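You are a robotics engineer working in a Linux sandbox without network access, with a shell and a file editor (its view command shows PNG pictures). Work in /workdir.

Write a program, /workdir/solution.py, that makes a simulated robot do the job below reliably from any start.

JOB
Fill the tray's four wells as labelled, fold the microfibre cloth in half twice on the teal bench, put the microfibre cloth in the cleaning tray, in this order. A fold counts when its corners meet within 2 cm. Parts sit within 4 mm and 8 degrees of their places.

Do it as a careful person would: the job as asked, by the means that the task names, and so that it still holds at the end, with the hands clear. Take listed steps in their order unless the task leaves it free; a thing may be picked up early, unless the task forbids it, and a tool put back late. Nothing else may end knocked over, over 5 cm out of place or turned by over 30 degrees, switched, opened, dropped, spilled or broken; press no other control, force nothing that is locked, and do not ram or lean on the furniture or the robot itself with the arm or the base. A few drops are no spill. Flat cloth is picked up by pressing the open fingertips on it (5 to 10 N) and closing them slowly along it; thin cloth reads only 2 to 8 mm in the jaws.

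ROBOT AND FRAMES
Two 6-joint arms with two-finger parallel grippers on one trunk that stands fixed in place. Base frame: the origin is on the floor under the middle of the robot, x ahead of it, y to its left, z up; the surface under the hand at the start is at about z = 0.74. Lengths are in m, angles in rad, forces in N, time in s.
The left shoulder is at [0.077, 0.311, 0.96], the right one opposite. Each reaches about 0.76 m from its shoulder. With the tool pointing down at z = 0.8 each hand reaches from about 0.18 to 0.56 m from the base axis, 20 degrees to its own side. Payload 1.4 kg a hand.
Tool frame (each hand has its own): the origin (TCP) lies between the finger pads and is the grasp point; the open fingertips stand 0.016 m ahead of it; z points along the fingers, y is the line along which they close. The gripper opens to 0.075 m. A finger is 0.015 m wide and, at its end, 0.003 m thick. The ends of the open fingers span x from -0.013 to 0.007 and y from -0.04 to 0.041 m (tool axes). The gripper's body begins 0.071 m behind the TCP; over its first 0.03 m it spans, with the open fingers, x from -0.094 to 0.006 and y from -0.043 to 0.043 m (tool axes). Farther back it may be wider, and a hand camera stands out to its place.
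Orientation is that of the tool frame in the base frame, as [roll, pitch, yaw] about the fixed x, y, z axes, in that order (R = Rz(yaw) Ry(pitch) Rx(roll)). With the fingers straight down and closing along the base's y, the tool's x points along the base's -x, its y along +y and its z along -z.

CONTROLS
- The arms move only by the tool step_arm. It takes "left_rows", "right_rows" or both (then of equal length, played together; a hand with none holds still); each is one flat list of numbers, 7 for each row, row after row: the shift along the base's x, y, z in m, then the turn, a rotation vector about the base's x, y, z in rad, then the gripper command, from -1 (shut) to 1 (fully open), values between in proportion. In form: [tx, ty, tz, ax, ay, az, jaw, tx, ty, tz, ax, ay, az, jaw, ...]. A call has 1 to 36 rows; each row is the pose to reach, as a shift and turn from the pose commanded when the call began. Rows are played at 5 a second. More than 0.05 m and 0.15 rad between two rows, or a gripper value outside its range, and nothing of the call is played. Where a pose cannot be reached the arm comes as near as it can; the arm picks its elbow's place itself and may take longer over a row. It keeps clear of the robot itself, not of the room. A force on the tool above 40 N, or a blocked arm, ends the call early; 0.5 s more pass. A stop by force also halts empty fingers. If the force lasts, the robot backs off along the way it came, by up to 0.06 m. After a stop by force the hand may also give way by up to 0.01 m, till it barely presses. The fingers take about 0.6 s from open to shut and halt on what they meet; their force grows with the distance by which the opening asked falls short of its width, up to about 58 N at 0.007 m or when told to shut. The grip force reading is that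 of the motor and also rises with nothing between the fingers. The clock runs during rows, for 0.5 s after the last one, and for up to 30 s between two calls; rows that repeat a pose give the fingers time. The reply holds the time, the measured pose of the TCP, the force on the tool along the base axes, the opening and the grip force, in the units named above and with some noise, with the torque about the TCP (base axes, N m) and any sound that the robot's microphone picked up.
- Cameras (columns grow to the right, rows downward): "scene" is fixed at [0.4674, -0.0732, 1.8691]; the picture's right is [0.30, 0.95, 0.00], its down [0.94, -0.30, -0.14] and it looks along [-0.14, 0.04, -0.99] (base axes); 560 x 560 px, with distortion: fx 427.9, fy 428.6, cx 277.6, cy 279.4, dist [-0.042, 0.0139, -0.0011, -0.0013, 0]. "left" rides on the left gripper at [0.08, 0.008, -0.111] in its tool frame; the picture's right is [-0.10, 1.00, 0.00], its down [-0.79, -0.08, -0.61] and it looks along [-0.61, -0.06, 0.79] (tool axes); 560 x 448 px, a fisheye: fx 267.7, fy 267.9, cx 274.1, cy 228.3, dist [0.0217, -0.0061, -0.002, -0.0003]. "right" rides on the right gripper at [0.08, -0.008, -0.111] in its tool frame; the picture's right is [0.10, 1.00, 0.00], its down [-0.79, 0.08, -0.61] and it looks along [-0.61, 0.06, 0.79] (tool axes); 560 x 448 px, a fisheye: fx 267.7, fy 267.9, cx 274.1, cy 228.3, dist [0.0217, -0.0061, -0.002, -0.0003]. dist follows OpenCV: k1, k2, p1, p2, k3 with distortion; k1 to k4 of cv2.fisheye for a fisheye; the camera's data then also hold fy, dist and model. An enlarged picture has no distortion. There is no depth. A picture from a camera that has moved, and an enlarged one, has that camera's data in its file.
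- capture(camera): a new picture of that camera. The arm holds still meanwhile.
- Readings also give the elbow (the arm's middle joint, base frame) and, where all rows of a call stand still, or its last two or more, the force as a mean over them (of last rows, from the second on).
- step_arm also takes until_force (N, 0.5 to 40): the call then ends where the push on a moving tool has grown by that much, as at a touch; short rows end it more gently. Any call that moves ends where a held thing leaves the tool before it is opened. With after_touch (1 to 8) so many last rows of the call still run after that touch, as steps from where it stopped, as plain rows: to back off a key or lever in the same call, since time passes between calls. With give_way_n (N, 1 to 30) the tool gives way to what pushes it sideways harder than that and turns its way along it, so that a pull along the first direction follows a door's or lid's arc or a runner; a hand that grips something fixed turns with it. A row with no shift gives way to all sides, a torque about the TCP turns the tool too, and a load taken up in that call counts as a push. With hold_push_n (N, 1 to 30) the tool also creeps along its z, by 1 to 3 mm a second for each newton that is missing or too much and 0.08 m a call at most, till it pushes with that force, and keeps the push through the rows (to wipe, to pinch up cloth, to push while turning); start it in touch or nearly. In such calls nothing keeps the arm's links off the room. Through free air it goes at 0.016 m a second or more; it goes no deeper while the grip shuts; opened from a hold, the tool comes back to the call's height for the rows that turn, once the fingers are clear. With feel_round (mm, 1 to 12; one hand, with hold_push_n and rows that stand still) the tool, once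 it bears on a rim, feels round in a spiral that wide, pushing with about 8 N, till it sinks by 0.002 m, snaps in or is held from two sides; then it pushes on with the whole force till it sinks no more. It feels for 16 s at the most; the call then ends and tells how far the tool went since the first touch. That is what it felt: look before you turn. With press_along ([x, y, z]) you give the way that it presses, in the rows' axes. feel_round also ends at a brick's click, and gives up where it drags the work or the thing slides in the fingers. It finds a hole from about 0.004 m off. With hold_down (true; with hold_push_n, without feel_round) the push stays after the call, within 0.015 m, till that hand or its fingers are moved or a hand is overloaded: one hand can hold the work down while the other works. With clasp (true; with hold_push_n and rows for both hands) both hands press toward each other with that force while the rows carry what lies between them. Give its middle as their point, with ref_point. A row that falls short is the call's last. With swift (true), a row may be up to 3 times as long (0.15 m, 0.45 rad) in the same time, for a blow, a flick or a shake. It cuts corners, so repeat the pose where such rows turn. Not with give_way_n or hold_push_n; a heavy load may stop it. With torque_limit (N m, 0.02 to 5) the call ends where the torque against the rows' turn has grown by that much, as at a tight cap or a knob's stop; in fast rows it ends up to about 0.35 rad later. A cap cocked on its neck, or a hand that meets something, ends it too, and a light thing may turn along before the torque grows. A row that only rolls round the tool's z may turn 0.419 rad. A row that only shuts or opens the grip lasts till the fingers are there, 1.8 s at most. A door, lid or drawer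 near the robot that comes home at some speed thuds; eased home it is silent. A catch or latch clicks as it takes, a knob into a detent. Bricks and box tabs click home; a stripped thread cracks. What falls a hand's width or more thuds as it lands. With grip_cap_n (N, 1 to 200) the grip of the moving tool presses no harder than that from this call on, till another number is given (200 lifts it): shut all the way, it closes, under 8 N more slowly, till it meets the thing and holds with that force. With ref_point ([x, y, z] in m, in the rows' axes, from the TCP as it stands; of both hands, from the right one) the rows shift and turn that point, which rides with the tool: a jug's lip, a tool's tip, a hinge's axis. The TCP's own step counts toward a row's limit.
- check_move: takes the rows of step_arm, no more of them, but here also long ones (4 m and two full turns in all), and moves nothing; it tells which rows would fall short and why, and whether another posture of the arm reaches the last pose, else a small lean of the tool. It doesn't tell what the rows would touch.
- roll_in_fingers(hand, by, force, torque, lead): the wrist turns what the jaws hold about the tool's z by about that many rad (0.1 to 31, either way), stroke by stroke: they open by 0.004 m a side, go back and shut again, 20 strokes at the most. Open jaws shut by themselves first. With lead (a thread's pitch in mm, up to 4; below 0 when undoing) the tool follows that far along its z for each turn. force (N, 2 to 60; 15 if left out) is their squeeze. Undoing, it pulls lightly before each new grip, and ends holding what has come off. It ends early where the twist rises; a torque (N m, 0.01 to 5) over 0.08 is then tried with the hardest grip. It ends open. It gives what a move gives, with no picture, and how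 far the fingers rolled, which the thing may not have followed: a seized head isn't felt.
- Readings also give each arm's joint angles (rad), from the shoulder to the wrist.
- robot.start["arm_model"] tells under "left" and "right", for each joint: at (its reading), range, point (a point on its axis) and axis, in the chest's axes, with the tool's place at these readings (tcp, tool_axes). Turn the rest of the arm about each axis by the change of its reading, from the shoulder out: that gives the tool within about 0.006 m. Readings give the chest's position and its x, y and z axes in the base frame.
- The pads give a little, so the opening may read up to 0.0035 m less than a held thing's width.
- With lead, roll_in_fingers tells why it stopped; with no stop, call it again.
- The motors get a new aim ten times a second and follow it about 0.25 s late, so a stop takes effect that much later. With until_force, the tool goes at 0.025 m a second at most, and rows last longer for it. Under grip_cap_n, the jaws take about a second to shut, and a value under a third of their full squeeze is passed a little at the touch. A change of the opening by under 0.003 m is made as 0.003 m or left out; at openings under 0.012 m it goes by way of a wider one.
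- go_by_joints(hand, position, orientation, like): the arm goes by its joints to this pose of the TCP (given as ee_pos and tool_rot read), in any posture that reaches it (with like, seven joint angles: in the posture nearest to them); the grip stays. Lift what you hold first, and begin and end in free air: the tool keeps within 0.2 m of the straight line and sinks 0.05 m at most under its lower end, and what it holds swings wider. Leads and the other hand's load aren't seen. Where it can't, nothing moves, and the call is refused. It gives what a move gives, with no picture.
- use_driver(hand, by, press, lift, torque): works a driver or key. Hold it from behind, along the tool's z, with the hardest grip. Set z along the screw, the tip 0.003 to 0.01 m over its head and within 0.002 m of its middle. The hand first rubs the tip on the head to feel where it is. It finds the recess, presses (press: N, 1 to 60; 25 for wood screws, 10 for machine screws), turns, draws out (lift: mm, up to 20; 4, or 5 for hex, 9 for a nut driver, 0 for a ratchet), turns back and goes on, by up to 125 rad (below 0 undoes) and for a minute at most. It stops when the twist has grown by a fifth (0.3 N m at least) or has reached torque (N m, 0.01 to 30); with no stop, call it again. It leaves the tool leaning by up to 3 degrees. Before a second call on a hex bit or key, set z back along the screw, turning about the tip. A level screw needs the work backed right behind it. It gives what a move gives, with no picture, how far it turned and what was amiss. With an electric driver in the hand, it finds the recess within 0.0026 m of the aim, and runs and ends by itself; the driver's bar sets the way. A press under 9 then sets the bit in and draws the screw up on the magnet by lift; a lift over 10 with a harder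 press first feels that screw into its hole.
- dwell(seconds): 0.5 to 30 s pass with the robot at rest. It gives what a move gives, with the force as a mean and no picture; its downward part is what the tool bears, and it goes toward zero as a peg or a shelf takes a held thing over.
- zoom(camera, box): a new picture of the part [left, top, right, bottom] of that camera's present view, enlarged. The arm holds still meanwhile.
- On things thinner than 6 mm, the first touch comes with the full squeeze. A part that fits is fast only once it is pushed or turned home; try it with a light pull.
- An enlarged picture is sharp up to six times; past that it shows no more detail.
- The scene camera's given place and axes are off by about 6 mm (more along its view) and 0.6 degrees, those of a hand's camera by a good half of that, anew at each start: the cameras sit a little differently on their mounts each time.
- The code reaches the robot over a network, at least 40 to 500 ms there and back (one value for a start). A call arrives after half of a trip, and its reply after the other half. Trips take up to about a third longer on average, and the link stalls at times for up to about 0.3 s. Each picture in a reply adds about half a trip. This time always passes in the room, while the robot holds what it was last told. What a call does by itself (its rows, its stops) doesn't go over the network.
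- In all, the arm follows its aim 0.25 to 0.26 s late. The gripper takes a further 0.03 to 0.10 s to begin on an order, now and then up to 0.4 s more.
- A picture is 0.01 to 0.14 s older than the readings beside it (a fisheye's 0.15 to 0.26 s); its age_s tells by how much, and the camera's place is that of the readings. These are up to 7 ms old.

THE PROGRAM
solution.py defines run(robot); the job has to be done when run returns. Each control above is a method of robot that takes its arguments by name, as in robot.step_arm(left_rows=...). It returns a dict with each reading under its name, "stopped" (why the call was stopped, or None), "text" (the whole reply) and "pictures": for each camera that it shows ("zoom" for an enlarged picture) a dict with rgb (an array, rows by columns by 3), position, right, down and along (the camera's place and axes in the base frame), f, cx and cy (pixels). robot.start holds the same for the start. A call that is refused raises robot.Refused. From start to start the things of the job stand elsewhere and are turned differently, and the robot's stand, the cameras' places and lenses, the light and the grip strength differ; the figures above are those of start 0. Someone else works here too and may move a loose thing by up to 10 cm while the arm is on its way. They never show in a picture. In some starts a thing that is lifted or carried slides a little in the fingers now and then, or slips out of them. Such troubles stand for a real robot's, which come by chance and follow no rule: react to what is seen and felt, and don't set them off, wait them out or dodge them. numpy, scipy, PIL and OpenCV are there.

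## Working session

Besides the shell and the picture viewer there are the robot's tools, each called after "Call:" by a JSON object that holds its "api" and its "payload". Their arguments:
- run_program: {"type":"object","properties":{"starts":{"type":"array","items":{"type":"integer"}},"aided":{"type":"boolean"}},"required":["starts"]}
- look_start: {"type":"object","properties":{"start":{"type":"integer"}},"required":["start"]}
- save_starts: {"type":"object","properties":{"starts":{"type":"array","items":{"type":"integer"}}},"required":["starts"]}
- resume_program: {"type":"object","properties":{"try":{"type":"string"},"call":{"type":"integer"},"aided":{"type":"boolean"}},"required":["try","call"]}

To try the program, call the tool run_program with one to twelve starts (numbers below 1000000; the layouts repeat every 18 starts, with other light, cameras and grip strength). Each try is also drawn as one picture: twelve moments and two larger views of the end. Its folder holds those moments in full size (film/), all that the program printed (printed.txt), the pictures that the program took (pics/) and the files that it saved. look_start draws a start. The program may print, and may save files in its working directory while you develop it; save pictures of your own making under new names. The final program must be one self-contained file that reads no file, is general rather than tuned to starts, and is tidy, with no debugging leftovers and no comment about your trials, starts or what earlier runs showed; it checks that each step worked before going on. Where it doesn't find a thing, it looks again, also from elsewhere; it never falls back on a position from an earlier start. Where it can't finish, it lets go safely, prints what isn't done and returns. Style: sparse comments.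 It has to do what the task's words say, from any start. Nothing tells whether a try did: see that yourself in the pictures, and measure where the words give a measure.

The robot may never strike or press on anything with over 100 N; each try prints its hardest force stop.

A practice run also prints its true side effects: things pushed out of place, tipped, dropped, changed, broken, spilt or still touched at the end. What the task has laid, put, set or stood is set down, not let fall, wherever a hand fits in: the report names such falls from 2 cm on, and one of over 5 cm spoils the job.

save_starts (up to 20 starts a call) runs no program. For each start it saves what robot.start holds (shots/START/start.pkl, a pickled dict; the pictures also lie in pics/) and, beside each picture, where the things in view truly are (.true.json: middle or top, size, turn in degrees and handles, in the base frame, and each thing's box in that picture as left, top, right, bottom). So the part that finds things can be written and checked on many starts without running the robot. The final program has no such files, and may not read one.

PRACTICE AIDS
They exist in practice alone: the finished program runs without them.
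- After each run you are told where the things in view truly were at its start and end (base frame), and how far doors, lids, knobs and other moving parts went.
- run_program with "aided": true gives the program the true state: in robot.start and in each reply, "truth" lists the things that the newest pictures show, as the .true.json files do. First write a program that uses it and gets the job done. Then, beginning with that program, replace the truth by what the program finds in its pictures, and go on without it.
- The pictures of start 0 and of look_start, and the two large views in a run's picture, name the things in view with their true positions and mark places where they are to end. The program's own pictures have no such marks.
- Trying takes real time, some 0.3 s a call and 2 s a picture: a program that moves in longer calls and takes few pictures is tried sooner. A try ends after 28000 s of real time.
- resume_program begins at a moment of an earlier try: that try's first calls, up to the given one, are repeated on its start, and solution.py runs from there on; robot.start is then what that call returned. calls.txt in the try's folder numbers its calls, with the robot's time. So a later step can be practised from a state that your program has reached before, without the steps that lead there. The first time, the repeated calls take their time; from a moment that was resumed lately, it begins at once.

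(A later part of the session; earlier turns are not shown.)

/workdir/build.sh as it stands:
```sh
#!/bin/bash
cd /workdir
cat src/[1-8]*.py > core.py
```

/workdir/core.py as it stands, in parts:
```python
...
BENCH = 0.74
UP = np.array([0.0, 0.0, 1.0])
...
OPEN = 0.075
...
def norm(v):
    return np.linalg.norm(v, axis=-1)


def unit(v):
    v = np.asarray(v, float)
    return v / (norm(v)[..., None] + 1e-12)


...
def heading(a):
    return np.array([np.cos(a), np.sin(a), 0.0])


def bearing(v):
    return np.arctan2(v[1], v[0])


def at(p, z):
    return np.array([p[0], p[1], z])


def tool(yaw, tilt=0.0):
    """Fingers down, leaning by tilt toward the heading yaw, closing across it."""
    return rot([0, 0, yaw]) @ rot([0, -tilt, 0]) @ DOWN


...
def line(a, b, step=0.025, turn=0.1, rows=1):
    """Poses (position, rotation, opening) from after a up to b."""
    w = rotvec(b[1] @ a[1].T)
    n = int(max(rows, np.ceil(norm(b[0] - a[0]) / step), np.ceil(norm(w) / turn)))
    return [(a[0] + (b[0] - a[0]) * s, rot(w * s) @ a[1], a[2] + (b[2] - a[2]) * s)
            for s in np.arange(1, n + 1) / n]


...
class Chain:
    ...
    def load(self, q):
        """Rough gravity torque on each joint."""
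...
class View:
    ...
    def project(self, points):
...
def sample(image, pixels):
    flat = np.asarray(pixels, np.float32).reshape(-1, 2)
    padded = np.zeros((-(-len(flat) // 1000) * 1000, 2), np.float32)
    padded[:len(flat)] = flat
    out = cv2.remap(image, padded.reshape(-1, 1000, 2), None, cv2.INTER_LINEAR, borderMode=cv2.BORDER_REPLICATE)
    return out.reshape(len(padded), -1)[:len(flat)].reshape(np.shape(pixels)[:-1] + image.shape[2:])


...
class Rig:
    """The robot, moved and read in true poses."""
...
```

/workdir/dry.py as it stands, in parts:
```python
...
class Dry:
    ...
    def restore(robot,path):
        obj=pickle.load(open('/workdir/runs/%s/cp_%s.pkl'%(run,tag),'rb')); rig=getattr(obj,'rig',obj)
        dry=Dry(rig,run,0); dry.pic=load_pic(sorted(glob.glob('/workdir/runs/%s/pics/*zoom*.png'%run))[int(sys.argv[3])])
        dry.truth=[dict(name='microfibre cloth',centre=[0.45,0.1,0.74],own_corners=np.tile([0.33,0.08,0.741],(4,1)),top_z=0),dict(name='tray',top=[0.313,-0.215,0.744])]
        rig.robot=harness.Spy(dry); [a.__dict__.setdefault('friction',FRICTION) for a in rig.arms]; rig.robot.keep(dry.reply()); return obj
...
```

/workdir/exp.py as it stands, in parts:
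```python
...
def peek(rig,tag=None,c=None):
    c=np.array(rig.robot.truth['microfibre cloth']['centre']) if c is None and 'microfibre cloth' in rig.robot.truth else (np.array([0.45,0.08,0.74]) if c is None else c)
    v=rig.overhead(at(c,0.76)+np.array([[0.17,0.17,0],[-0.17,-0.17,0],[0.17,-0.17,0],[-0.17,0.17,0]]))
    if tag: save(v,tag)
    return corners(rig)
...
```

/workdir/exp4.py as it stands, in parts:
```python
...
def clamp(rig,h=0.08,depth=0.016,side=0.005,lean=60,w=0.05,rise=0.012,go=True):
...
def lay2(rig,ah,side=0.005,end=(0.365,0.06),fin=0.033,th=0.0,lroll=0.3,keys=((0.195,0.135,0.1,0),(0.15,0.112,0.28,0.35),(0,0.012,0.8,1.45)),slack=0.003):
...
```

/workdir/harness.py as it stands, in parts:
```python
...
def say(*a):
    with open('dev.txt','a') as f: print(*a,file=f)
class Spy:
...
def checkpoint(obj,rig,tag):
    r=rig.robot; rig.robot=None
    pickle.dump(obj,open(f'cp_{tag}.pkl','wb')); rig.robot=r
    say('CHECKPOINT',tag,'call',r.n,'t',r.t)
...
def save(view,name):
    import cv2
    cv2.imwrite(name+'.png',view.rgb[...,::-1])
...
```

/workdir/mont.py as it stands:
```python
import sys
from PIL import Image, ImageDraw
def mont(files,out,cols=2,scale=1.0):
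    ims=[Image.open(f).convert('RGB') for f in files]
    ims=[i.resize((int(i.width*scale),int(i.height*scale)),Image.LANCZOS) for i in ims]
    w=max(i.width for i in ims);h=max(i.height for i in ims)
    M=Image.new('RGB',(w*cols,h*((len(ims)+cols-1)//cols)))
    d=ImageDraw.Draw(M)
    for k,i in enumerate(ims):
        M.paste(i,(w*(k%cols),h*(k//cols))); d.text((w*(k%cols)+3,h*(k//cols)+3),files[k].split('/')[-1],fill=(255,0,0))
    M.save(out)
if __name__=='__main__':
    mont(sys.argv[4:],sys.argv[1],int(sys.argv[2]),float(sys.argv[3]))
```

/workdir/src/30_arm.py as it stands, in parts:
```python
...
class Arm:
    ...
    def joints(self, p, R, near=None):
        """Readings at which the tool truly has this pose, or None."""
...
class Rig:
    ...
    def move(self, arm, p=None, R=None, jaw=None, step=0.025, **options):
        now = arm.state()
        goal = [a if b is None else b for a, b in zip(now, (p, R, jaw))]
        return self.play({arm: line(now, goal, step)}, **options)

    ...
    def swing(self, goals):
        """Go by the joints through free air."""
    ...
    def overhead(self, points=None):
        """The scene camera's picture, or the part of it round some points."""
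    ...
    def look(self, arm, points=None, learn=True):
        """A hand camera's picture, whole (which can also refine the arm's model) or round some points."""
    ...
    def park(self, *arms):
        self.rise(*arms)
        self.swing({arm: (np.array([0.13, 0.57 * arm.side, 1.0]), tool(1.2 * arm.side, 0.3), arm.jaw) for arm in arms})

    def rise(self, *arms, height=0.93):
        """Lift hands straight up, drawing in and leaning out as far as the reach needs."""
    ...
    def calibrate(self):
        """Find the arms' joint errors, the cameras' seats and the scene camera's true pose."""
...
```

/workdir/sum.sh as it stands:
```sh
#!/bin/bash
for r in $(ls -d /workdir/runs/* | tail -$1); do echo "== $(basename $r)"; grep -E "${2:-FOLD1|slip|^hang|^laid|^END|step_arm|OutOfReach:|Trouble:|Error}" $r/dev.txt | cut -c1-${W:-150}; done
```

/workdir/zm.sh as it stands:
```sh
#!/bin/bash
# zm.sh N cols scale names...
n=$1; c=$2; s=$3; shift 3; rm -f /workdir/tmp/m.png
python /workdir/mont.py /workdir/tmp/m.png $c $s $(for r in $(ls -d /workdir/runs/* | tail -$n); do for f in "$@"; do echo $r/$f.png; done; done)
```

```bash
cd /workdir; grep -n "def slip" -A6 exp.py; grep -n "def peek" -A8 exp.py; grep -n "def rel2" -A4 exp.py; grep -n "def stripframe" -A6 exp.py; grep -n "def land2" -A14 exp3.py; grep -n "def shut" -A8 exp3.py; grep -n "def cp(" -A4 exp.py; cat runs/122_start136/dev.txt | cut -c1-160; cat runs/121*/dev.txt | cut -c1-200
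```

```text
360:def slip(rig,ey,C0=None):
361-    C=peek(rig); s='slip %s'%np.round([(C[0]-C[3])@ey*1e3,(C[2]-C[1])@ey*1e3])
362-    if C0 is not None: s+=' moved B,T left %s right %s'%(np.round([(C0[0]-C[0])@ey*1e3,(C0[3]-C[3])@ey*1e3]),np.round([(C[1]-C0[1])@ey*1e3,(C[2]-C0[2])@ey*1e3]))
363-    say(s); return C
364-def staged(rig,forces,insets=(0.022,0.022),tilts=(5,46),stages=(60,45,30,15,0),w=0.074):
365-    L,Rr=rig.arms; far,ex,ey,width=stripframe(rig); ahead=bearing(ex)-np.pi/2
366-    spots=[at(far-insets[0]*ex,BENCH+2*LAYER),at(far-(width-insets[1])*ex,BENCH+2*LAYER)]
289:def peek(rig,tag=None,c=None):
290-    c=np.array(rig.robot.truth['microfibre cloth']['centre']) if c is None and 'microfibre cloth' in rig.robot.truth else (np.array([0.45,0.08,0.74]) if c is None else c)
291-    v=rig.overhead(at(c,0.76)+np.array([[0.17,0.17,0],[-0.17,-0.17,0],[0.17,-0.17,0],[-0.17,0.17,0]]))
292-    if tag: save(v,tag)
293-    return corners(rig)
294-def rel2(C,th):
295-    D=np.round((C-C.mean(0))@rot(th*UP)*1e3).astype(int)
296-    return 'max %2d along %s across %s up %s'%(gaps(C).max(),D[:,0],D[:,1],np.round((C[:,2]-BENCH)*1e3).astype(int))
297-def pinchB(rig,th,forces=(9,9),leads=(0,0),insets=(0.018,0.022),tilts=(8,44),w=0.074):
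294:def rel2(C,th):
295-    D=np.round((C-C.mean(0))@rot(th*UP)*1e3).astype(int)
296-    return 'max %2d along %s across %s up %s'%(gaps(C).max(),D[:,0],D[:,1],np.round((C[:,2]-BENCH)*1e3).astype(int))
297-def pinchB(rig,th,forces=(9,9),leads=(0,0),insets=(0.018,0.022),tilts=(8,44),w=0.074):
298-    C=sheet(rig,ahead=th); ey=unit(at(C[3]-C[2],0)); ex=np.cross(ey,UP)
357:def stripframe(rig,th=d(46)):
358-    C=sheet(rig,ahead=th); ey=unit(at(C[3]-C[2],0)); ex=np.cross(ey,UP)
359-    far=(C[2]+C[3])/2; return far,ex,ey,(far-(C[0]+C[1])/2)@ex
360-def slip(rig,ey,C0=None):
361-    C=peek(rig); s='slip %s'%np.round([(C[0]-C[3])@ey*1e3,(C[2]-C[1])@ey*1e3])
362-    if C0 is not None: s+=' moved B,T left %s right %s'%(np.round([(C0[0]-C[0])@ey*1e3,(C0[3]-C[3])@ey*1e3]),np.round([(C[1]-C0[1])@ey*1e3,(C[2]-C0[2])@ey*1e3]))
363-    say(s); return C
63:def land2(rig,G,w,force,ey):
64-    poses={a:(spot-toe(R),R) for a,(spot,R) in G.items()}
65-    rig.play({a:route([a.state(),(p+0.03*UP,R,w)])+line((p+0.03*UP,R,w),(p+0.007*UP,R,w),0.008) for a,(p,R) in poses.items()})
66-    rig.settle({a:(p+0.005*UP,R) for a,(p,R) in poses.items()},0.001,4)
67-    off=lambda: [np.round((a.pose()[0]+toe(a.pose()[1])-G[a][0])@ey*1e3,1) for a in G]
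68-    o=off(); aims=bear_down(rig,poses,force); say('off',*o,'->',*off()); return aims
69-def shut(rig,aims,rows=3):
70-    for _ in range(3):
71-        if not rig.send({a:[(q,j) for j in np.linspace(a.opening,0,rows+1)[1:]]+[(q,0)]*3 for a,q in aims.items()},free=False): break
72-def narrow(rig,w=0.046,force=14,insets=(0.014,0.02),tilts=(8,44),th=d(46),rows=3,wr=None):
73-    L,Rr=rig.arms; rig.feel_friction(); far,ex,ey,width=stripframe(rig,th); ah=bearing(ex)-np.pi/2; say('PARAM',w,force,rows,'strip',pairs(corners(rig),ah))
74-    spots=[at(far-insets[0]*ex,BENCH+2*LAYER),at(far-(width-insets[1])*ex,BENCH+2*LAYER)]
75-    G={a:(p,tool(ah-a.side*np.pi/2,d(t))) for a,p,t in zip(rig.arms,spots,tilts)}
76-    rig.swing({a:(at(g[0],0.83)-0.03*(a.side<0)*ex,g[1],w) for a,g in G.items()}); C0=corners(rig)
77-    Z=lambda t: save(rig.look(L,at(far,0.75)+np.array([0.035*ey,-0.035*ey]),learn=False),'z'+t)
69:def shut(rig,aims,rows=3):
70-    for _ in range(3):
71-        if not rig.send({a:[(q,j) for j in np.linspace(a.opening,0,rows+1)[1:]]+[(q,0)]*3 for a,q in aims.items()},free=False): break
72-def narrow(rig,w=0.046,force=14,insets=(0.014,0.02),tilts=(8,44),th=d(46),rows=3,wr=None):
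73-    L,Rr=rig.arms; rig.feel_friction(); far,ex,ey,width=stripframe(rig,th); ah=bearing(ex)-np.pi/2; say('PARAM',w,force,rows,'strip',pairs(corners(rig),ah))
74-    spots=[at(far-insets[0]*ex,BENCH+2*LAYER),at(far-(width-insets[1])*ex,BENCH+2*LAYER)]
75-    G={a:(p,tool(ah-a.side*np.pi/2,d(t))) for a,p,t in zip(rig.arms,spots,tilts)}
76-    rig.swing({a:(at(g[0],0.83)-0.03*(a.side<0)*ex,g[1],w) for a,g in G.items()}); C0=corners(rig)
77-    Z=lambda t: save(rig.look(L,at(far,0.75)+np.array([0.035*ey,-0.035*ey]),learn=False),'z'+t)
356:def cp(robot,tag,run='036'): return restore(robot,'%s_start%d/cp_%s.pkl'%(run,startno(),tag))
357-def stripframe(rig,th=d(46)):
358-    C=sheet(rig,ahead=th); ey=unit(at(C[3]-C[2],0)); ex=np.cross(ey,UP)
359-    far=(C[2]+C[3])/2; return far,ex,ey,(far-(C[0]+C[1])/2)@ex
360-def slip(rig,ey,C0=None):
o in [5. 6. 6. 4.] across [-42. -23. -25. -42.] z [1. 1. 2. 3.]
h30 b30 in [ 1. 20. 19.  0.] across [-49. -11. -14. -50.] z [1. 1. 2. 3.]
CHECKPOINT d0 call 4 t 165.3
h50 b60 in [11. 37. 37. 10.] across [-56.  -8. -10. -56.] z [1. 1. 2. 3.]
CHECKPOINT d1 call 7 t 167.9
h50 b90 in [20. 47. 46. 19.] across [-42.   7.   4. -42.] z [1. 1. 2. 3.]
CHECKPOINT d2 call 10 t 170.1
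h70 b110 in [32. 56. 56. 31.] across [-50.  -5.  -7. -51.] z [1. 1. 2. 3.]
CHECKPOINT d3 call 13 t 172.3
level max 192 along [-93  89  91 -87] across [-28  15  23  -9] up [ 1  6 13  1]
hang max 105 along [-35  30  49 -43] across [-22  10  15  -3] up [41 81 92 52] open 2.7 3.9
laid max 32 along [  5   1  11 -16] across [-21   8  10   3] up [1 1 2 1]
CHECKPOINT l call 8 t 197.1
END max 30 along [  4   2   9 -16] across [-21   8   9   2] up [1 1 2 1]
CHECKPOINT f2 call 13 t 212.1
```

```bash
cd /workdir; cat > solution.py <<'E'
import sys; sys.path.insert(0,'/workdir')
from exp4 import *
@guarded
def run(robot):
    rig=restore(robot,'122_start136/cp_d1.pkl'); far,ex,ey,width=rig.strip; rig.strip=far-0.06*ex,ex,ey,width
    clamp(rig,h=0.0)
E
```

```text
(no output)
```

Call:
{"api": "resume_program", "payload": {"try": "122_start136", "call": 88, "aided": true}}

```text
start 136: the program ran to its end; ended at 216 s after 27 calls; force stops 0; side effects: none; picture: runs/124_start136/film.png
truly, at the start (base frame, m): air blower middle [0.205, 0.399, 0.792], turned -126.0 degrees; screen cleaner middle [0.426, 0.351, 0.794], turned -79.0 degrees; dust brush middle [0.328, 0.337, 0.781], turned 8.0 degrees; swab tube middle [0.248, 0.232, 0.779], turned -112.0 degrees; microfibre cloth middle [0.441, 0.057, 0.742], its own corners [[0.249, 0.17, 0.741], [0.324, -0.133, 0.741], [0.633, -0.053, 0.741], [0.557, 0.242, 0.741]], 99% lying open; teal bench top [0.498, -0.275, 0.74], turned -90.0 degrees; tray top [0.313, -0.265, 0.744], turned -90.0 degrees; cleaning tray middle [0.35, -0.265, 0.754], turned -90.0 degrees
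truly, at the end (base frame, m): air blower middle [0.205, 0.399, 0.792], turned -126.0 degrees; screen cleaner middle [0.426, 0.351, 0.794], turned -79.0 degrees; dust brush middle [0.328, 0.337, 0.781], turned 8.0 degrees; swab tube middle [0.221, 0.244, 0.749], turned -97.0 degrees; microfibre cloth middle [0.394, 0.081, 0.747], its own corners [[0.457, 0.159, 0.742], [0.435, 0.175, 0.742], [0.437, 0.175, 0.743], [0.43, 0.179, 0.741]], 26% lying open; teal bench top [0.498, -0.275, 0.74], turned -90.0 degrees; tray top [0.313, -0.265, 0.744], turned -90.0 degrees; bridge bar middle [0.214, -0.665, 0.745], turned -90.0 degrees; white phone middle [0.283, -0.54, 0.745], turned -90.0 degrees; thumb nut middle [0.27, -0.665, 0.747], turned 0.0 degrees; thumb nut middle [0.328, -0.665, 0.747], turned 0.0 degrees; pressure plate middle [0.283, -0.79, 0.748], turned -90.0 degrees; green pad middle [0.423, -0.5, 0.744], turned 0.0 degrees
```

```bash
cd /workdir; W=170 ./sum.sh 1 "."; ./zm.sh 124 4 0.6 z0 z1 z2 z3 v u l e
```

```text
== 124_start136
PARAM 0.0 0.016 0.005
slip [-1.  2.] moved B,T left [11. 11.] right [37. 37.]
across [-116.  -68.  -70. -115.]
s0 18.2 [ -3.6164 -19.6164 -14.    ]
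head -108
in [ 0.4  5.1 -4. ] [ 7.6  2.6 -0.1]
open 2.7 3.9
slip [-2.  2.] moved B,T left [13. 12.] right [37. 37.]
CHECKPOINT g2 call 14 t 185.4
level max 234 along [-116  116  116 -116] across [-13   9  10  -6] up [1 3 6 2]
hang max 70 along [  7  12  18 -37] across [-19  11  11  -2] up [35 72 76 36] open 2.7 3.9
laid max 33 along [17 -5 -2 -9] across [-13   3   2   7] up [2 2 4 1]
CHECKPOINT l call 22 t 200.5
END max 34 along [ 17  -5  -3 -10] across [-13   3   3   7] up [2 2 3 1]
CHECKPOINT f2 call 27 t 215.7Traceback (most recent call last):
  File "/workdir/mont.py", line 13, in <module>
    mont(sys.argv[4:],sys.argv[1],int(sys.argv[2]),float(sys.argv[3]))
    ~~~~^^^^^^^^^^^^^^^^^^^^^^^^^^^^^^^^^^^^^^^^^^^^^^^^^^^^^^^^^^^^^^
  File "/workdir/mont.py", line 4, in mont
    ims=[Image.open(f).convert('RGB') for f in files]
         ~~~~~~~~~~^^^
    fp = builtins.open(filename, "rb")
FileNotFoundError: [Errno 2] No such file or directory: '/workdir/runs/028_start62/z0.png'
```

```bash
cd /workdir; cat zm.sh; ./zm.sh 1 4 0.7 z0 z1 z2 z3 v u l e; ls runs/124*
```

```text
#!/bin/bash
# zm.sh N cols scale names...
n=$1; c=$2; s=$3; shift 3; rm -f /workdir/tmp/m.png
python /workdir/mont.py /workdir/tmp/m.png $c $s $(for r in $(ls -d /workdir/runs/* | tail -$n); do for f in "$@"; do echo $r/$f.png; done; done)
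calls.txt
cp_f2.pkl
cp_g2.pkl
cp_l.pkl
dev.txt
e.png
film
film.png
l.png
pics
printed.txt
solution.py
u.png
v.png
z0.png
z1.png
z2.png
z3.png
z4.png
```

View /workdir/tmp/m.png

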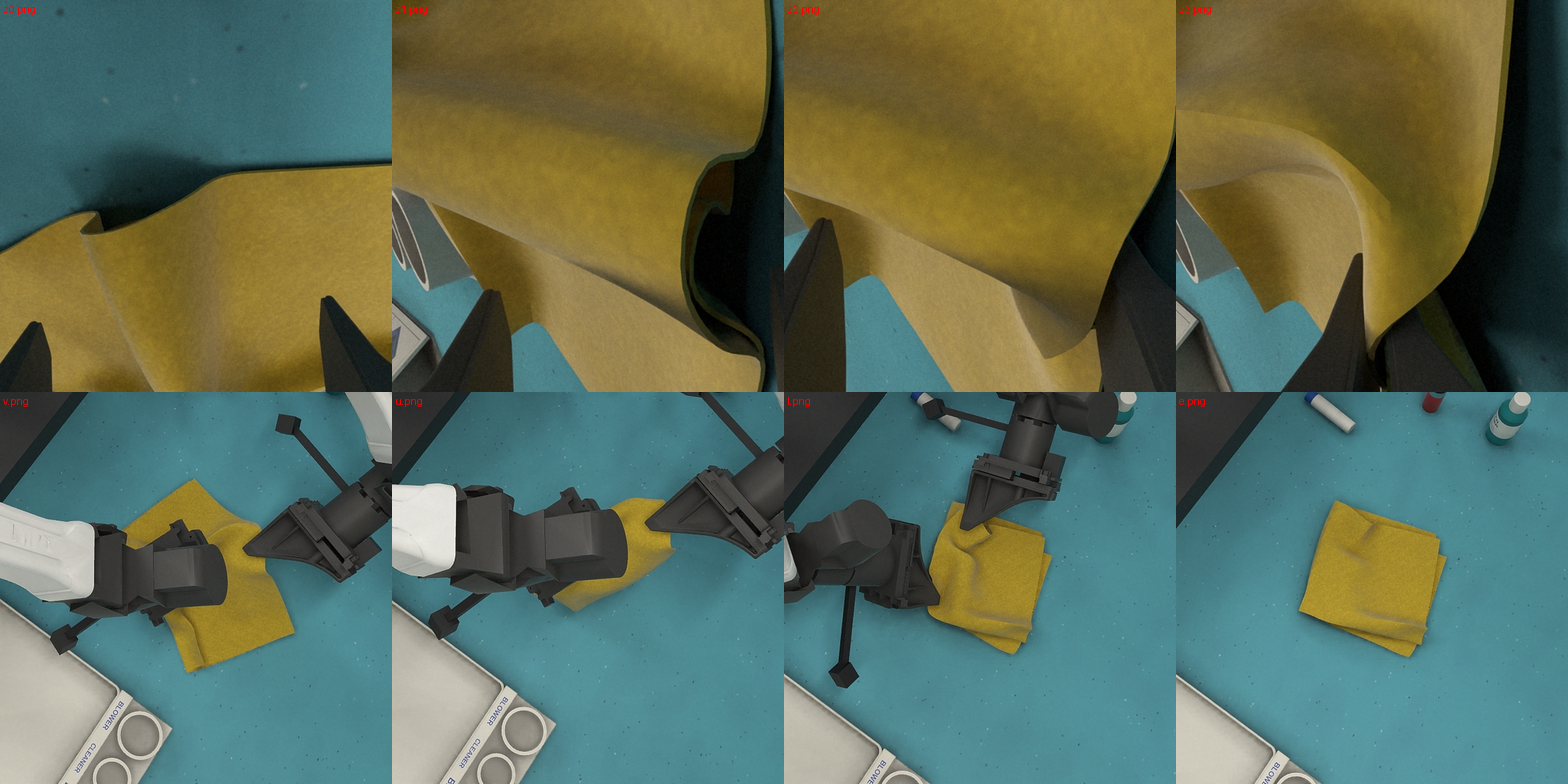

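```bash
cd /workdir; cat >> exp4.py <<'E'
def side_look(rig,P,views=((-90,50),(-130,40),(-40,45))):
    L=rig.left
    for n,(h,t) in enumerate(views):
        R=tool(d(h),d(t)); p=at(P,0.775)-0.06*heading(d(h))
        try:
            rig.swing({L:(p+0.08*UP,R,OPEN)}); rig.move(L,p)
            save(rig.look(L,at(P,0.745)+np.array([[0.04,0.04,0],[-0.04,-0.04,0]]),learn=False),'s%d'%n); rig.rise(L)
        except Trouble as e: say(e)
E
cat > solution.py <<'E'
import sys; sys.path.insert(0,'/workdir')
from exp4 import *
@guarded
def run(robot):
    rig=restore(robot,'124_start136/cp_f2.pkl'); C=peek(rig); say(C)
    side_look(rig,C.mean(0),((-90,50),(-120,45),(-60,50)))
E
```

```text
(no output)
```

Call:
{"api": "resume_program", "payload": {"try": "124_start136", "call": 115, "aided": true}}

```text
start 136: the program ran to its end; ended at 238 s after 9 calls; force stops 0; side effects: none; picture: runs/125_start136/film.png
truly, at the start (base frame, m): air blower middle [0.205, 0.399, 0.792], turned -126.0 degrees; screen cleaner middle [0.426, 0.351, 0.794], turned -79.0 degrees; dust brush middle [0.328, 0.337, 0.781], turned 8.0 degrees; swab tube middle [0.248, 0.232, 0.779], turned -112.0 degrees; microfibre cloth middle [0.441, 0.057, 0.742], its own corners [[0.249, 0.17, 0.741], [0.324, -0.133, 0.741], [0.633, -0.053, 0.741], [0.557, 0.242, 0.741]], 99% lying open; teal bench top [0.498, -0.275, 0.74], turned -90.0 degrees; tray top [0.313, -0.265, 0.744], turned -90.0 degrees; cleaning tray middle [0.35, -0.265, 0.754], turned -90.0 degrees
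truly, at the end (base frame, m): air blower middle [0.205, 0.399, 0.792], turned -126.0 degrees; screen cleaner middle [0.426, 0.351, 0.794], turned -79.0 degrees; dust brush middle [0.328, 0.337, 0.781], turned 8.0 degrees; swab tube middle [0.221, 0.244, 0.749], turned -97.0 degrees; microfibre cloth middle [0.394, 0.081, 0.747], its own corners [[0.457, 0.159, 0.742], [0.435, 0.175, 0.742], [0.437, 0.175, 0.743], [0.43, 0.179, 0.741]], 26% lying open; teal bench top [0.498, -0.275, 0.74], turned -90.0 degrees; tray top [0.313, -0.265, 0.744], turned -90.0 degrees; bridge bar middle [0.214, -0.665, 0.745], turned -90.0 degrees; white phone middle [0.283, -0.54, 0.745], turned -90.0 degrees; thumb nut middle [0.27, -0.665, 0.747], turned 0.0 degrees; thumb nut middle [0.328, -0.665, 0.747], turned 0.0 degrees; pressure plate middle [0.283, -0.79, 0.748], turned -90.0 degrees; green pad middle [0.423, -0.5, 0.744], turned 0.0 degrees
```

```bash
cd /workdir; W=170 ./sum.sh 1 "."; ./zm.sh 1 3 0.9 s0 s1 s2
```

```text
== 125_start136
[[0.457 0.159 0.742]
 [0.435 0.175 0.742]
 [0.437 0.175 0.743]
 [0.43  0.179 0.741]]
the left hand cannot reach [0.47 0.22 0.86]Traceback (most recent call last):
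  File "/workdir/mont.py", line 13, in <module>
    mont(sys.argv[4:],sys.argv[1],int(sys.argv[2]),float(sys.argv[3]))
    ~~~~^^^^^^^^^^^^^^^^^^^^^^^^^^^^^^^^^^^^^^^^^^^^^^^^^^^^^^^^^^^^^^
  File "/workdir/mont.py", line 4, in mont
    ims=[Image.open(f).convert('RGB') for f in files]
         ~~~~~~~~~~^^^
    fp = builtins.open(filename, "rb")
FileNotFoundError: [Errno 2] No such file or directory: '/workdir/runs/125_start136/s1.png'
```

View /workdir/tmp/m.png

```text
The path /workdir/tmp/m.png does not exist. Please provide a valid path.
```

```bash
cd /workdir; ./zm.sh 1 2 1 s0 s2
```

```text
(no output)
```

View /workdir/tmp/m.png

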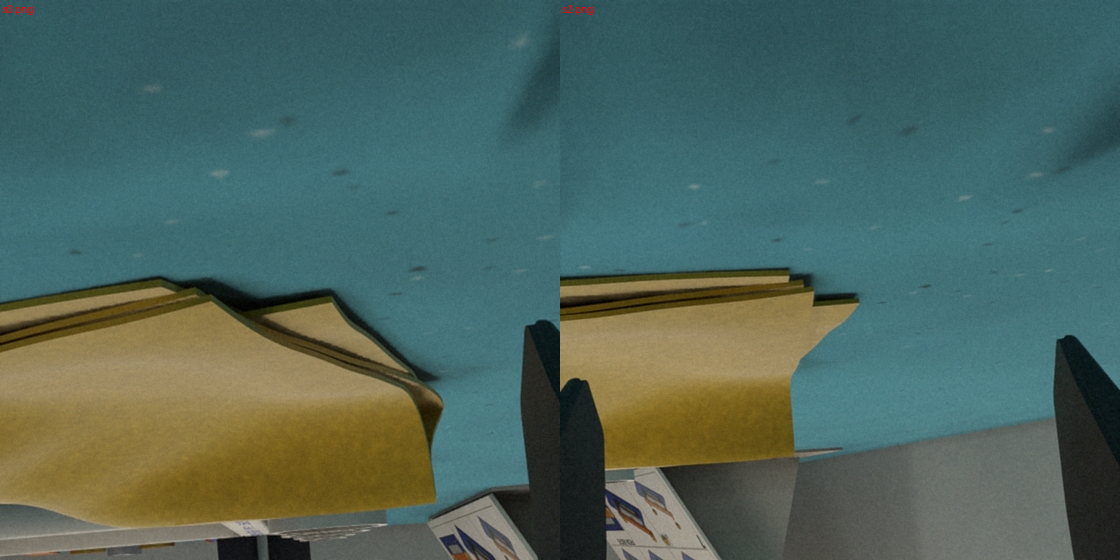

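```bash
cd /workdir; cat > solution.py <<'E'
import sys; sys.path.insert(0,'/workdir')
from exp4 import *
@guarded
def run(robot):
    rig=restore(robot,'124_start136/cp_g2.pkl'); far,ex,ey,width=rig.strip
    lay2(rig,bearing(ex)-np.pi/2,end=(0.35,0.06),keys=((0.22,0.115,0.1,0),(0.18,0.09,0.28,0.35),(0.09,0.045,0.5,0.9),(0,0.012,0.8,1.45)))
E
python dry.py 124_start136 g2 -1 2>&1 | tail -3
```

```text
CHECKPOINT l call 8 t 14.2
CHECKPOINT f2 call 13 t 28.2
```

Call:
{"api": "resume_program", "payload": {"try": "124_start136", "call": 102, "aided": true}}

```text
start 136: the program ran to its end; ended at 217 s after 13 calls; force stops 0; side effects: none; picture: runs/126_start136/film.png
truly, at the start (base frame, m): air blower middle [0.205, 0.399, 0.792], turned -126.0 degrees; screen cleaner middle [0.426, 0.351, 0.794], turned -79.0 degrees; dust brush middle [0.328, 0.337, 0.781], turned 8.0 degrees; swab tube middle [0.248, 0.232, 0.779], turned -112.0 degrees; microfibre cloth middle [0.441, 0.057, 0.742], its own corners [[0.249, 0.17, 0.741], [0.324, -0.133, 0.741], [0.633, -0.053, 0.741], [0.557, 0.242, 0.741]], 99% lying open; teal bench top [0.498, -0.275, 0.74], turned -90.0 degrees; tray top [0.313, -0.265, 0.744], turned -90.0 degrees; cleaning tray middle [0.35, -0.265, 0.754], turned -90.0 degrees
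truly, at the end (base frame, m): air blower middle [0.205, 0.399, 0.792], turned -126.0 degrees; screen cleaner middle [0.426, 0.351, 0.794], turned -79.0 degrees; dust brush middle [0.328, 0.337, 0.781], turned 8.0 degrees; swab tube middle [0.213, 0.232, 0.749], turned -87.0 degrees; microfibre cloth middle [0.392, 0.074, 0.748], its own corners [[0.465, 0.145, 0.743], [0.444, 0.16, 0.741], [0.451, 0.162, 0.741], [0.459, 0.144, 0.741]], 25% lying open; teal bench top [0.498, -0.275, 0.74], turned -90.0 degrees; tray top [0.313, -0.265, 0.744], turned -90.0 degrees; bridge bar middle [0.214, -0.665, 0.745], turned -90.0 degrees; white phone middle [0.283, -0.54, 0.745], turned -90.0 degrees; thumb nut middle [0.27, -0.665, 0.747], turned 0.0 degrees; thumb nut middle [0.328, -0.665, 0.747], turned 0.0 degrees; pressure plate middle [0.283, -0.79, 0.748], turned -90.0 degrees; green pad middle [0.423, -0.5, 0.744], turned 0.0 degrees
```

```bash
cd /workdir; W=170 ./sum.sh 1 "."
```

```text
== 126_start136
level max 234 along [-116  116  116 -116] across [-13   9  10  -6] up [1 3 6 2]
hang max 74 along [ 10  13  21 -44] across [-20  10  10   0] up [35 72 76 41] open 2.7 3.9
laid max 28 along [ 12 -12  -6   6] across [-8  7  9 -8] up [3 1 2 1]
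CHECKPOINT l call 8 t 201.4
END max 26 along [ 10 -11  -4   4] across [-8  7  9 -9] up [3 1 1 1]
CHECKPOINT f2 call 13 t 216.4
```

```bash
cd /workdir; ls runs/005_start5/pics | head -300 | tr '\n' ' ' | cut -c1-1500; echo; python mont.py tmp/m.png 4 0.8 $(for n in 118 122 125 129 069 073 077 084; do ls runs/005_start5/pics/${n}_*.png; done); cat shots/5/pics/*scene.true.json | python -c "
import json,sys
for t in json.load(sys.stdin)['things']: print(t)" | cut -c1-420
```

```text
000_left.json 000_left.png 000_right.json 000_right.png 000_scene.json 000_scene.png 002_scene.json 002_scene.png 003_zoom.json 003_zoom.png 004_zoom.json 004_zoom.png 005_zoom.json 005_zoom.png 006_zoom.json 006_zoom.png 007_zoom.json 007_zoom.png 008_zoom.json 008_zoom.png 009_zoom.json 009_zoom.png 010_zoom.json 010_zoom.png 068_right.json 068_right.png 069_zoom.json 069_zoom.png 072_right.json 072_right.png 073_zoom.json 073_zoom.png 076_right.json 076_right.png 077_zoom.json 077_zoom.png 079_right.json 079_right.png 080_zoom.json 080_zoom.png 083_right.json 083_right.png 084_zoom.json 084_zoom.png 088_left.json 088_left.png 089_zoom.json 089_zoom.png 090_right.json 090_right.png 091_zoom.json 091_zoom.png 093_left.json 093_left.png 094_zoom.json 094_zoom.png 096_right.json 096_right.png 097_zoom.json 097_zoom.png 099_left.json 099_left.png 100_zoom.json 100_zoom.png 101_right.json 101_right.png 102_zoom.json 102_zoom.png 105_right.json 105_right.png 106_zoom.json 106_zoom.png 109_right.json 109_right.png 110_zoom.json 110_zoom.png 111_left.json 111_left.png 117_left.json 117_left.png 118_zoom.json 118_zoom.png 121_left.json 121_left.png 122_zoom.json 122_zoom.png 124_left.json 124_left.png 125_zoom.json 125_zoom.png 128_left.json 128_left.png 129_zoom.json 129_zoom.png 

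{'name': 'air blower', 'centre': [0.613, 0.305, 0.792], 'size': [0.044, 0.044, 0.104], 'yaw': -54.0, 'tilt': 0, 'foot_top_z': [0.74, 0.844], 'box': [295, 458, 320, 484]}
{'name': 'screen cleaner', 'centre': [0.427, 0.417, 0.794], 'size': [0.035, 0.035, 0.108], 'yaw': 116.0, 'tilt': 0, 'foot_top_z': [0.74, 0.848], 'box': [404, 424, 433, 449]}
{'name': 'dust brush', 'centre': [0.452, 0.228, 0.781], 'size': [0.029, 0.029, 0.083], 'yaw': 15.0, 'tilt': 0, 'foot_top_z': [0.74, 0.823], 'box': [326, 366, 344, 390]}
{'name': 'swab tube', 'centre': [0.479, 0.302, 0.779], 'size': [0.019, 0.019, 0.078], 'yaw': -125.0, 'tilt': 0, 'foot_top_z': [0.74, 0.818], 'box': [347, 407, 362, 424]}
{'name': 'microfibre cloth', 'centre': [0.51, 0.041, 0.742], 'corners': [[0.63, 0.223, 0.741], [0.321, 0.159, 0.741], [0.388, -0.146, 0.741], [0.699, -0.074, 0.741]], 'top_z': 0.753, 'own_corners': [[0.321, 0.159, 0.741], [0.388, -0.146, 0.741], [0.699, -0.074, 0.741], [0.63, 0.223, 0.741]], 'lies_open': 0.99, 'box': [144, 253, 347, 448]}
{'name': 'teal bench', 'top': [0.598, -0.275, 0.74], 'size': [1.5, 0.68], 'yaw': -90.0}
{'name': 'tray', 'top': [0.413, -0.265, 0.744], 'size': [0.199, 0.199], 'yaw': -90.0}
{'name': 'cleaning tray', 'centre': [0.45, -0.265, 0.754], 'size': [0.205, 0.278, 0.028], 'yaw': -90.0, 'tilt': 0, 'foot_top_z': [0.74, 0.768], 'box': [97, 174, 244, 308]}
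```

View /workdir/tmp/m.png

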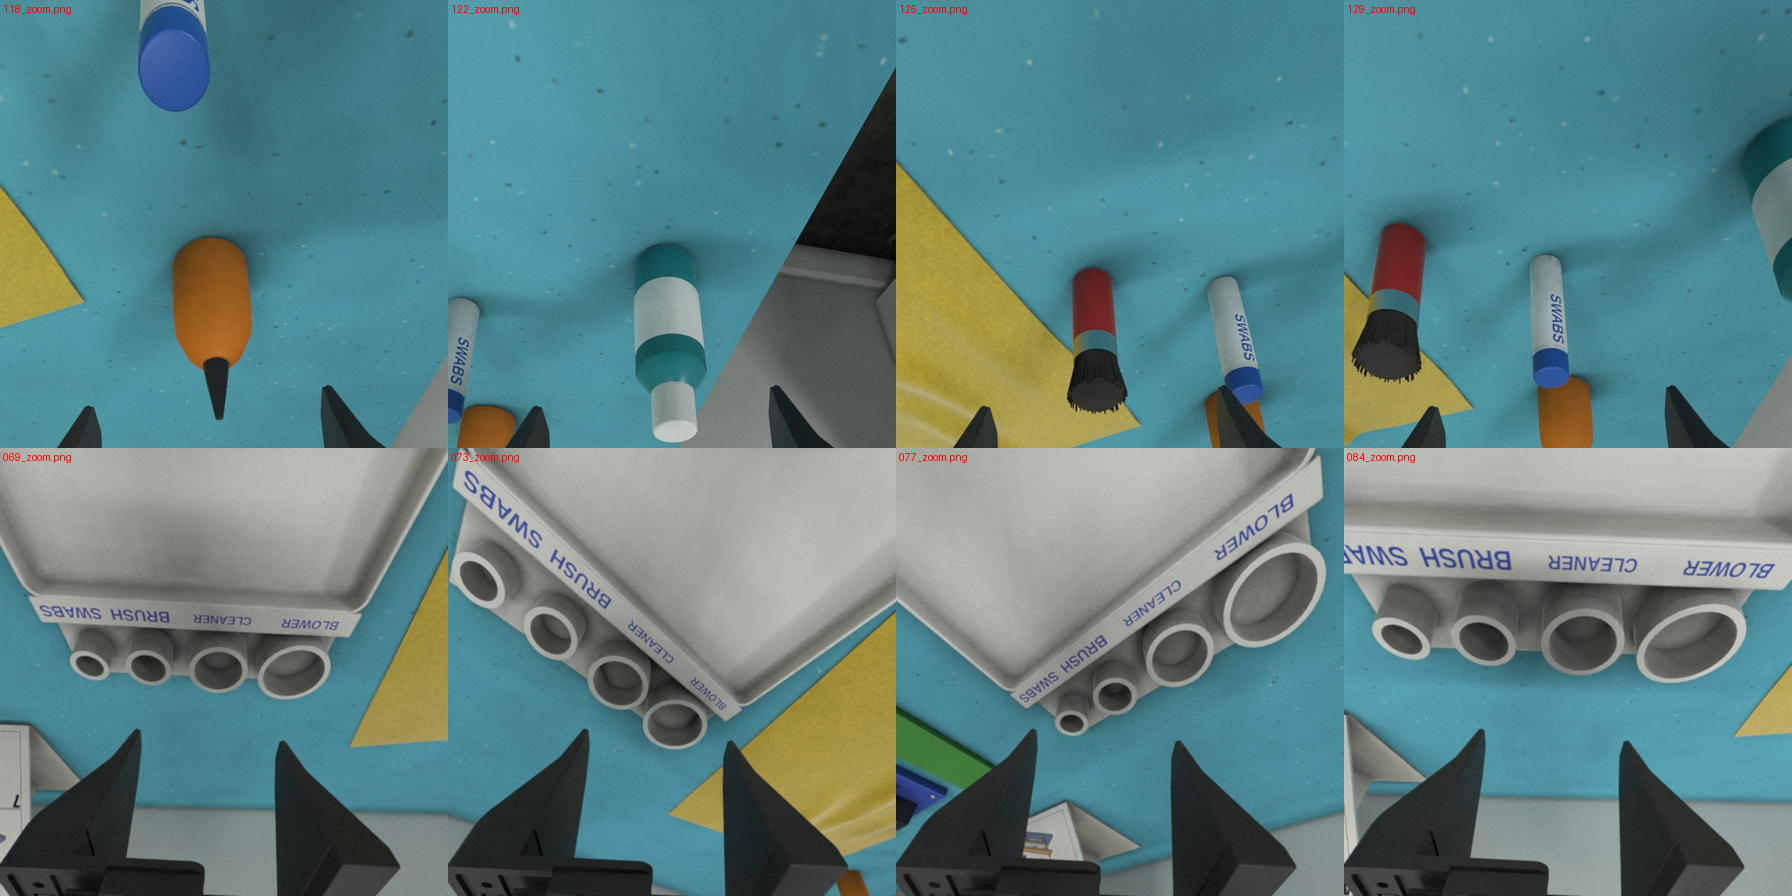

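View /workdir/start0/pics/000_scene.png

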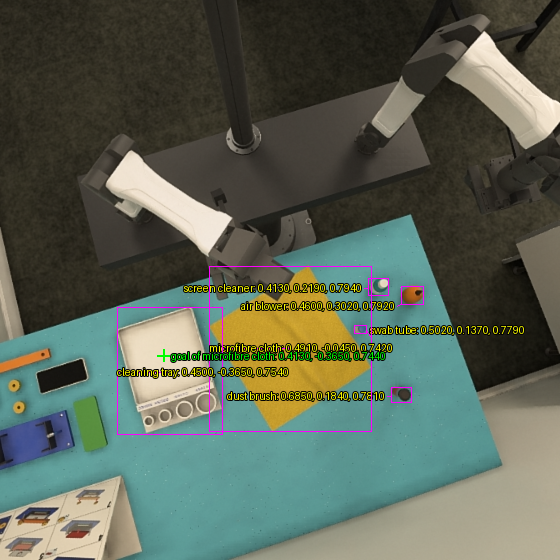

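```bash
cd /workdir
cat > solution.py <<'E'
import sys; sys.path.insert(0,'/workdir')
from exp import *
NAMES=['air blower','screen cleaner','dust brush','swab tube']
@guarded
def run(robot):
    rig=Rig(Spy(robot)); rig.calibrate(); L,Rr=rig.arms; rig.park(L,Rr); checkpoint(rig,rig,'cal')
    say('friction',L.friction,Rr.friction,'fixes',len(L.fixes),len(Rr.fixes))
    V={}; V['whole']=rig.overhead(); T=dict(rig.robot.truth)
    c=np.array(T['cleaning tray']['centre'])
    V['tray']=rig.overhead(c+np.array([[0.15,0.12,0],[-0.15,-0.12,0],[0.15,-0.12,0],[-0.15,0.12,0]]))
    for k,x in enumerate((0.33,0.6)): V['left%d'%k]=rig.overhead(np.array([x,0.32,0.78])+np.array([[0.15,0.17,0],[-0.15,-0.17,0],[0.15,-0.17,0],[-0.15,0.17,0]]))
    T=dict(rig.robot.truth)
    for n in NAMES:
        p=np.array(T[n]['centre']); b=bearing(p-L.shoulder)
        for t in (0.2,0.4,0.6,0.8,0.95):
            R=tool(b,t); P=at(p,0.885)-0.01*heading(b)
            if L.joints(P+0.01*heading(b),R) is not None: break
        rig.swing({L:(P,R,OPEN)}); V[n+' whole']=rig.look(L); V[n]=rig.look(L,at(p,0.74)+np.array([[0.03,0.03,0],[-0.03,-0.03,0],[0,0,0.11]]))
    rig.park(L)
    w=c+[0.105,0,0]; b=bearing(w-Rr.shoulder)
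    for k,(yaw,t,z) in enumerate(((0,0.45,0.86),(0.6,0.6,0.84),(-0.5,0.6,0.84),(0,0.8,0.83))):
        try: rig.swing({Rr:(at(w,z),tool(b+yaw,t),OPEN)})
        except Trouble: continue
        V['wells%d whole'%k]=rig.look(Rr); V['wells%d'%k]=rig.look(Rr,w+np.array([[0.03,0.11,0.014],[-0.03,-0.11,0.014]]))
    pickle.dump((V,T),open('views.pkl','wb'))
E
./build.sh
```

```text
(no output)
```

Call:
{"api": "run_program", "payload": {"starts": [221,216,219], "aided": true}}

```text
start 221: the program ran to its end; ended at 88 s after 64 calls; force stops 0; side effects: none; picture: runs/127_start221/film.png
truly, at the start (base frame, m): air blower middle [0.613, 0.305, 0.792], turned -54.0 degrees; screen cleaner middle [0.427, 0.417, 0.794], turned 116.0 degrees; dust brush middle [0.452, 0.228, 0.781], turned 15.0 degrees; swab tube middle [0.479, 0.302, 0.779], turned -125.0 degrees; microfibre cloth middle [0.51, 0.041, 0.742], its own corners [[0.321, 0.159, 0.741], [0.388, -0.146, 0.741], [0.699, -0.074, 0.741], [0.63, 0.223, 0.741]], 99% lying open; teal bench top [0.598, -0.275, 0.74], turned -90.0 degrees; tray top [0.413, -0.265, 0.744], turned -90.0 degrees; cleaning tray middle [0.45, -0.265, 0.754], turned -90.0 degrees
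truly, at the end (base frame, m): air blower middle [0.613, 0.305, 0.792], turned -54.0 degrees; screen cleaner middle [0.427, 0.417, 0.794], turned 116.0 degrees; dust brush middle [0.452, 0.228, 0.781], turned 15.0 degrees; swab tube middle [0.479, 0.302, 0.779], turned -125.0 degrees; microfibre cloth middle [0.51, 0.041, 0.742], its own corners [[0.321, 0.159, 0.741], [0.388, -0.146, 0.741], [0.699, -0.074, 0.741], [0.63, 0.223, 0.741]], 99% lying open; teal bench top [0.598, -0.275, 0.74], turned -90.0 degrees; cleaning tray middle [0.45, -0.265, 0.754], turned -90.0 degrees; green pad middle [0.523, -0.5, 0.744], turned 0.0 degrees; white phone middle [0.383, -0.54, 0.745], turned -90.0 degrees; leaflet middle [0.767, -0.665, 0.873], turned -90.0 degrees

start 216: the program ran to its end; ended at 76 s after 63 calls; force stops 0; side effects: none; picture: runs/127_start216/film.png
truly, at the start (base frame, m): air blower middle [0.46, 0.302, 0.792], turned -76.0 degrees; screen cleaner middle [0.413, 0.219, 0.794], turned 173.0 degrees; dust brush middle [0.685, 0.184, 0.781], turned -142.0 degrees; swab tube middle [0.502, 0.137, 0.779], turned -75.0 degrees; microfibre cloth middle [0.491, -0.045, 0.742], its own corners [[0.299, 0.068, 0.741], [0.374, -0.235, 0.741], [0.683, -0.155, 0.741], [0.607, 0.14, 0.741]], 99% lying open; teal bench top [0.598, -0.375, 0.74], turned -90.0 degrees; tray top [0.413, -0.365, 0.744], turned -90.0 degrees; cleaning tray middle [0.45, -0.365, 0.754], turned -90.0 degrees
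truly, at the end (base frame, m): air blower middle [0.46, 0.302, 0.792], turned -76.0 degrees; screen cleaner middle [0.413, 0.219, 0.794], turned 173.0 degrees; dust brush middle [0.685, 0.184, 0.781], turned -142.0 degrees; swab tube middle [0.502, 0.137, 0.779], turned -75.0 degrees; microfibre cloth middle [0.491, -0.045, 0.742], its own corners [[0.299, 0.068, 0.741], [0.374, -0.235, 0.741], [0.683, -0.155, 0.741], [0.607, 0.14, 0.741]], 99% lying open; teal bench top [0.598, -0.375, 0.74], turned -90.0 degrees; tray top [0.413, -0.365, 0.744], turned -90.0 degrees; cleaning tray middle [0.45, -0.365, 0.754], turned -90.0 degrees; green pad middle [0.523, -0.6, 0.744], turned 0.0 degrees; white phone middle [0.383, -0.64, 0.745], turned -90.0 degrees; thumb nut middle [0.428, -0.765, 0.747], turned 0.0 degrees

start 219: the program ran to its end; ended at 90 s after 65 calls; force stops 0; side effects: none; picture: runs/127_start219/film.png
truly, at the start (base frame, m): air blower middle [0.483, 0.302, 0.792], turned 117.0 degrees; screen cleaner middle [0.521, 0.185, 0.794], turned -165.0 degrees; dust brush middle [0.583, 0.19, 0.781], turned -5.0 degrees; swab tube middle [0.464, 0.189, 0.779], turned -64.0 degrees; microfibre cloth middle [0.541, -0.017, 0.742], its own corners [[0.358, 0.111, 0.741], [0.41, -0.198, 0.741], [0.724, -0.141, 0.741], [0.67, 0.159, 0.741]], 99% lying open; teal bench top [0.648, -0.325, 0.74], turned -90.0 degrees; tray top [0.463, -0.315, 0.744], turned -90.0 degrees; cleaning tray middle [0.5, -0.315, 0.754], turned -90.0 degrees
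truly, at the end (base frame, m): air blower middle [0.483, 0.302, 0.792], turned 117.0 degrees; screen cleaner middle [0.521, 0.185, 0.794], turned -165.0 degrees; dust brush middle [0.583, 0.19, 0.781], turned -5.0 degrees; swab tube middle [0.464, 0.189, 0.779], turned -64.0 degrees; microfibre cloth middle [0.541, -0.017, 0.742], its own corners [[0.358, 0.111, 0.741], [0.41, -0.198, 0.741], [0.724, -0.141, 0.741], [0.67, 0.159, 0.741]], 99% lying open; teal bench top [0.648, -0.325, 0.74], turned -90.0 degrees; tray top [0.463, -0.315, 0.744], turned -90.0 degrees; cleaning tray middle [0.5, -0.315, 0.754], turned -90.0 degrees; green pad middle [0.573, -0.55, 0.744], turned 0.0 degrees; white phone middle [0.433, -0.59, 0.745], turned -90.0 degrees; thumb nut middle [0.478, -0.715, 0.747], turned 0.0 degrees; thumb nut middle [0.42, -0.715, 0.747], turned 0.0 degrees; leaflet middle [0.817, -0.715, 0.873], turned -90.0 degrees
```

```bash
cd /workdir; cat > t1.py <<'E'
from core import *
import pickle,glob
NAMES=['air blower','screen cleaner','dust brush','swab tube']
rows=[]
for f in ['runs/127_start221/views.pkl','runs/127_start219/views.pkl']:
    V,T=pickle.load(open(f,'rb')); ims=[]
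    for n in NAMES:
        v=V[n]; b=at(T[n]['centre'],BENCH); out=unit(at(v.p-b,0)); side=np.cross(UP,out)
        s,z=np.arange(-0.035,0.035,0.00018),np.arange(0.12,-0.02,-0.00018)
        im=sample(v.rgb,v.project(b+s[None,:,None]*side+z[:,None,None]*UP)).copy()
        for zz in range(-10,120,10):
            y=int((0.12-zz/1000)/0.00018); cv2.line(im,(0,y),(25,y),(255,255,0),1); cv2.putText(im,str(zz),(0,y-2),0,0.4,(255,255,0))
        for ss in range(-30,31,10):
            x=int((ss/1000+0.035)/0.00018); cv2.line(im,(x,0),(x,20),(255,255,0),1)
        ims.append(im); print(n,'elev',np.degrees(np.arctan2(v.p[2]-0.79,norm(at(v.p-b,0)))).round(), norm(v.p-b).round(3))
    rows.append(np.hstack(ims))
cv2.imwrite('tmp/m.png',rows[0][...,::-1])
cv2.imwrite('tmp/m2.png',np.vstack([np.hstack([V[k].rgb for k in ('tray','left0','left1')]),np.hstack([V[k].rgb for k in ('wells0','wells1','wells3')])])[...,::-1])
E
python t1.py; grep -h friction runs/127*/dev.txt; grep -h CHECK runs/127*/dev.txt
```

```text
air blower elev 51.0 0.248
screen cleaner elev 59.0 0.26
dust brush elev 59.0 0.259
swab tube elev 58.0 0.26
air blower elev 59.0 0.259
screen cleaner elev 60.0 0.261
dust brush elev 53.0 0.247
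swab tube elev 58.0 0.26
friction [0.0097 0.0224 0.0147 0.0162 0.0135 0.0146] [0.0088 0.0256 0.0197 0.0205 0.0162 0.0147] fixes 5 5
friction [0.0068 0.0262 0.0176 0.0188 0.0148 0.012 ] [0.0104 0.0218 0.0146 0.0236 0.0152 0.0142] fixes 5 5
friction [0.0074 0.027  0.0177 0.0125 0.0228 0.0141] [0.0085 0.0236 0.0176 0.0228 0.0163 0.0145] fixes 5 5
CHECKPOINT cal call 33 t 39.7
CHECKPOINT cal call 35 t 48.3
CHECKPOINT cal call 34 t 46.6
```

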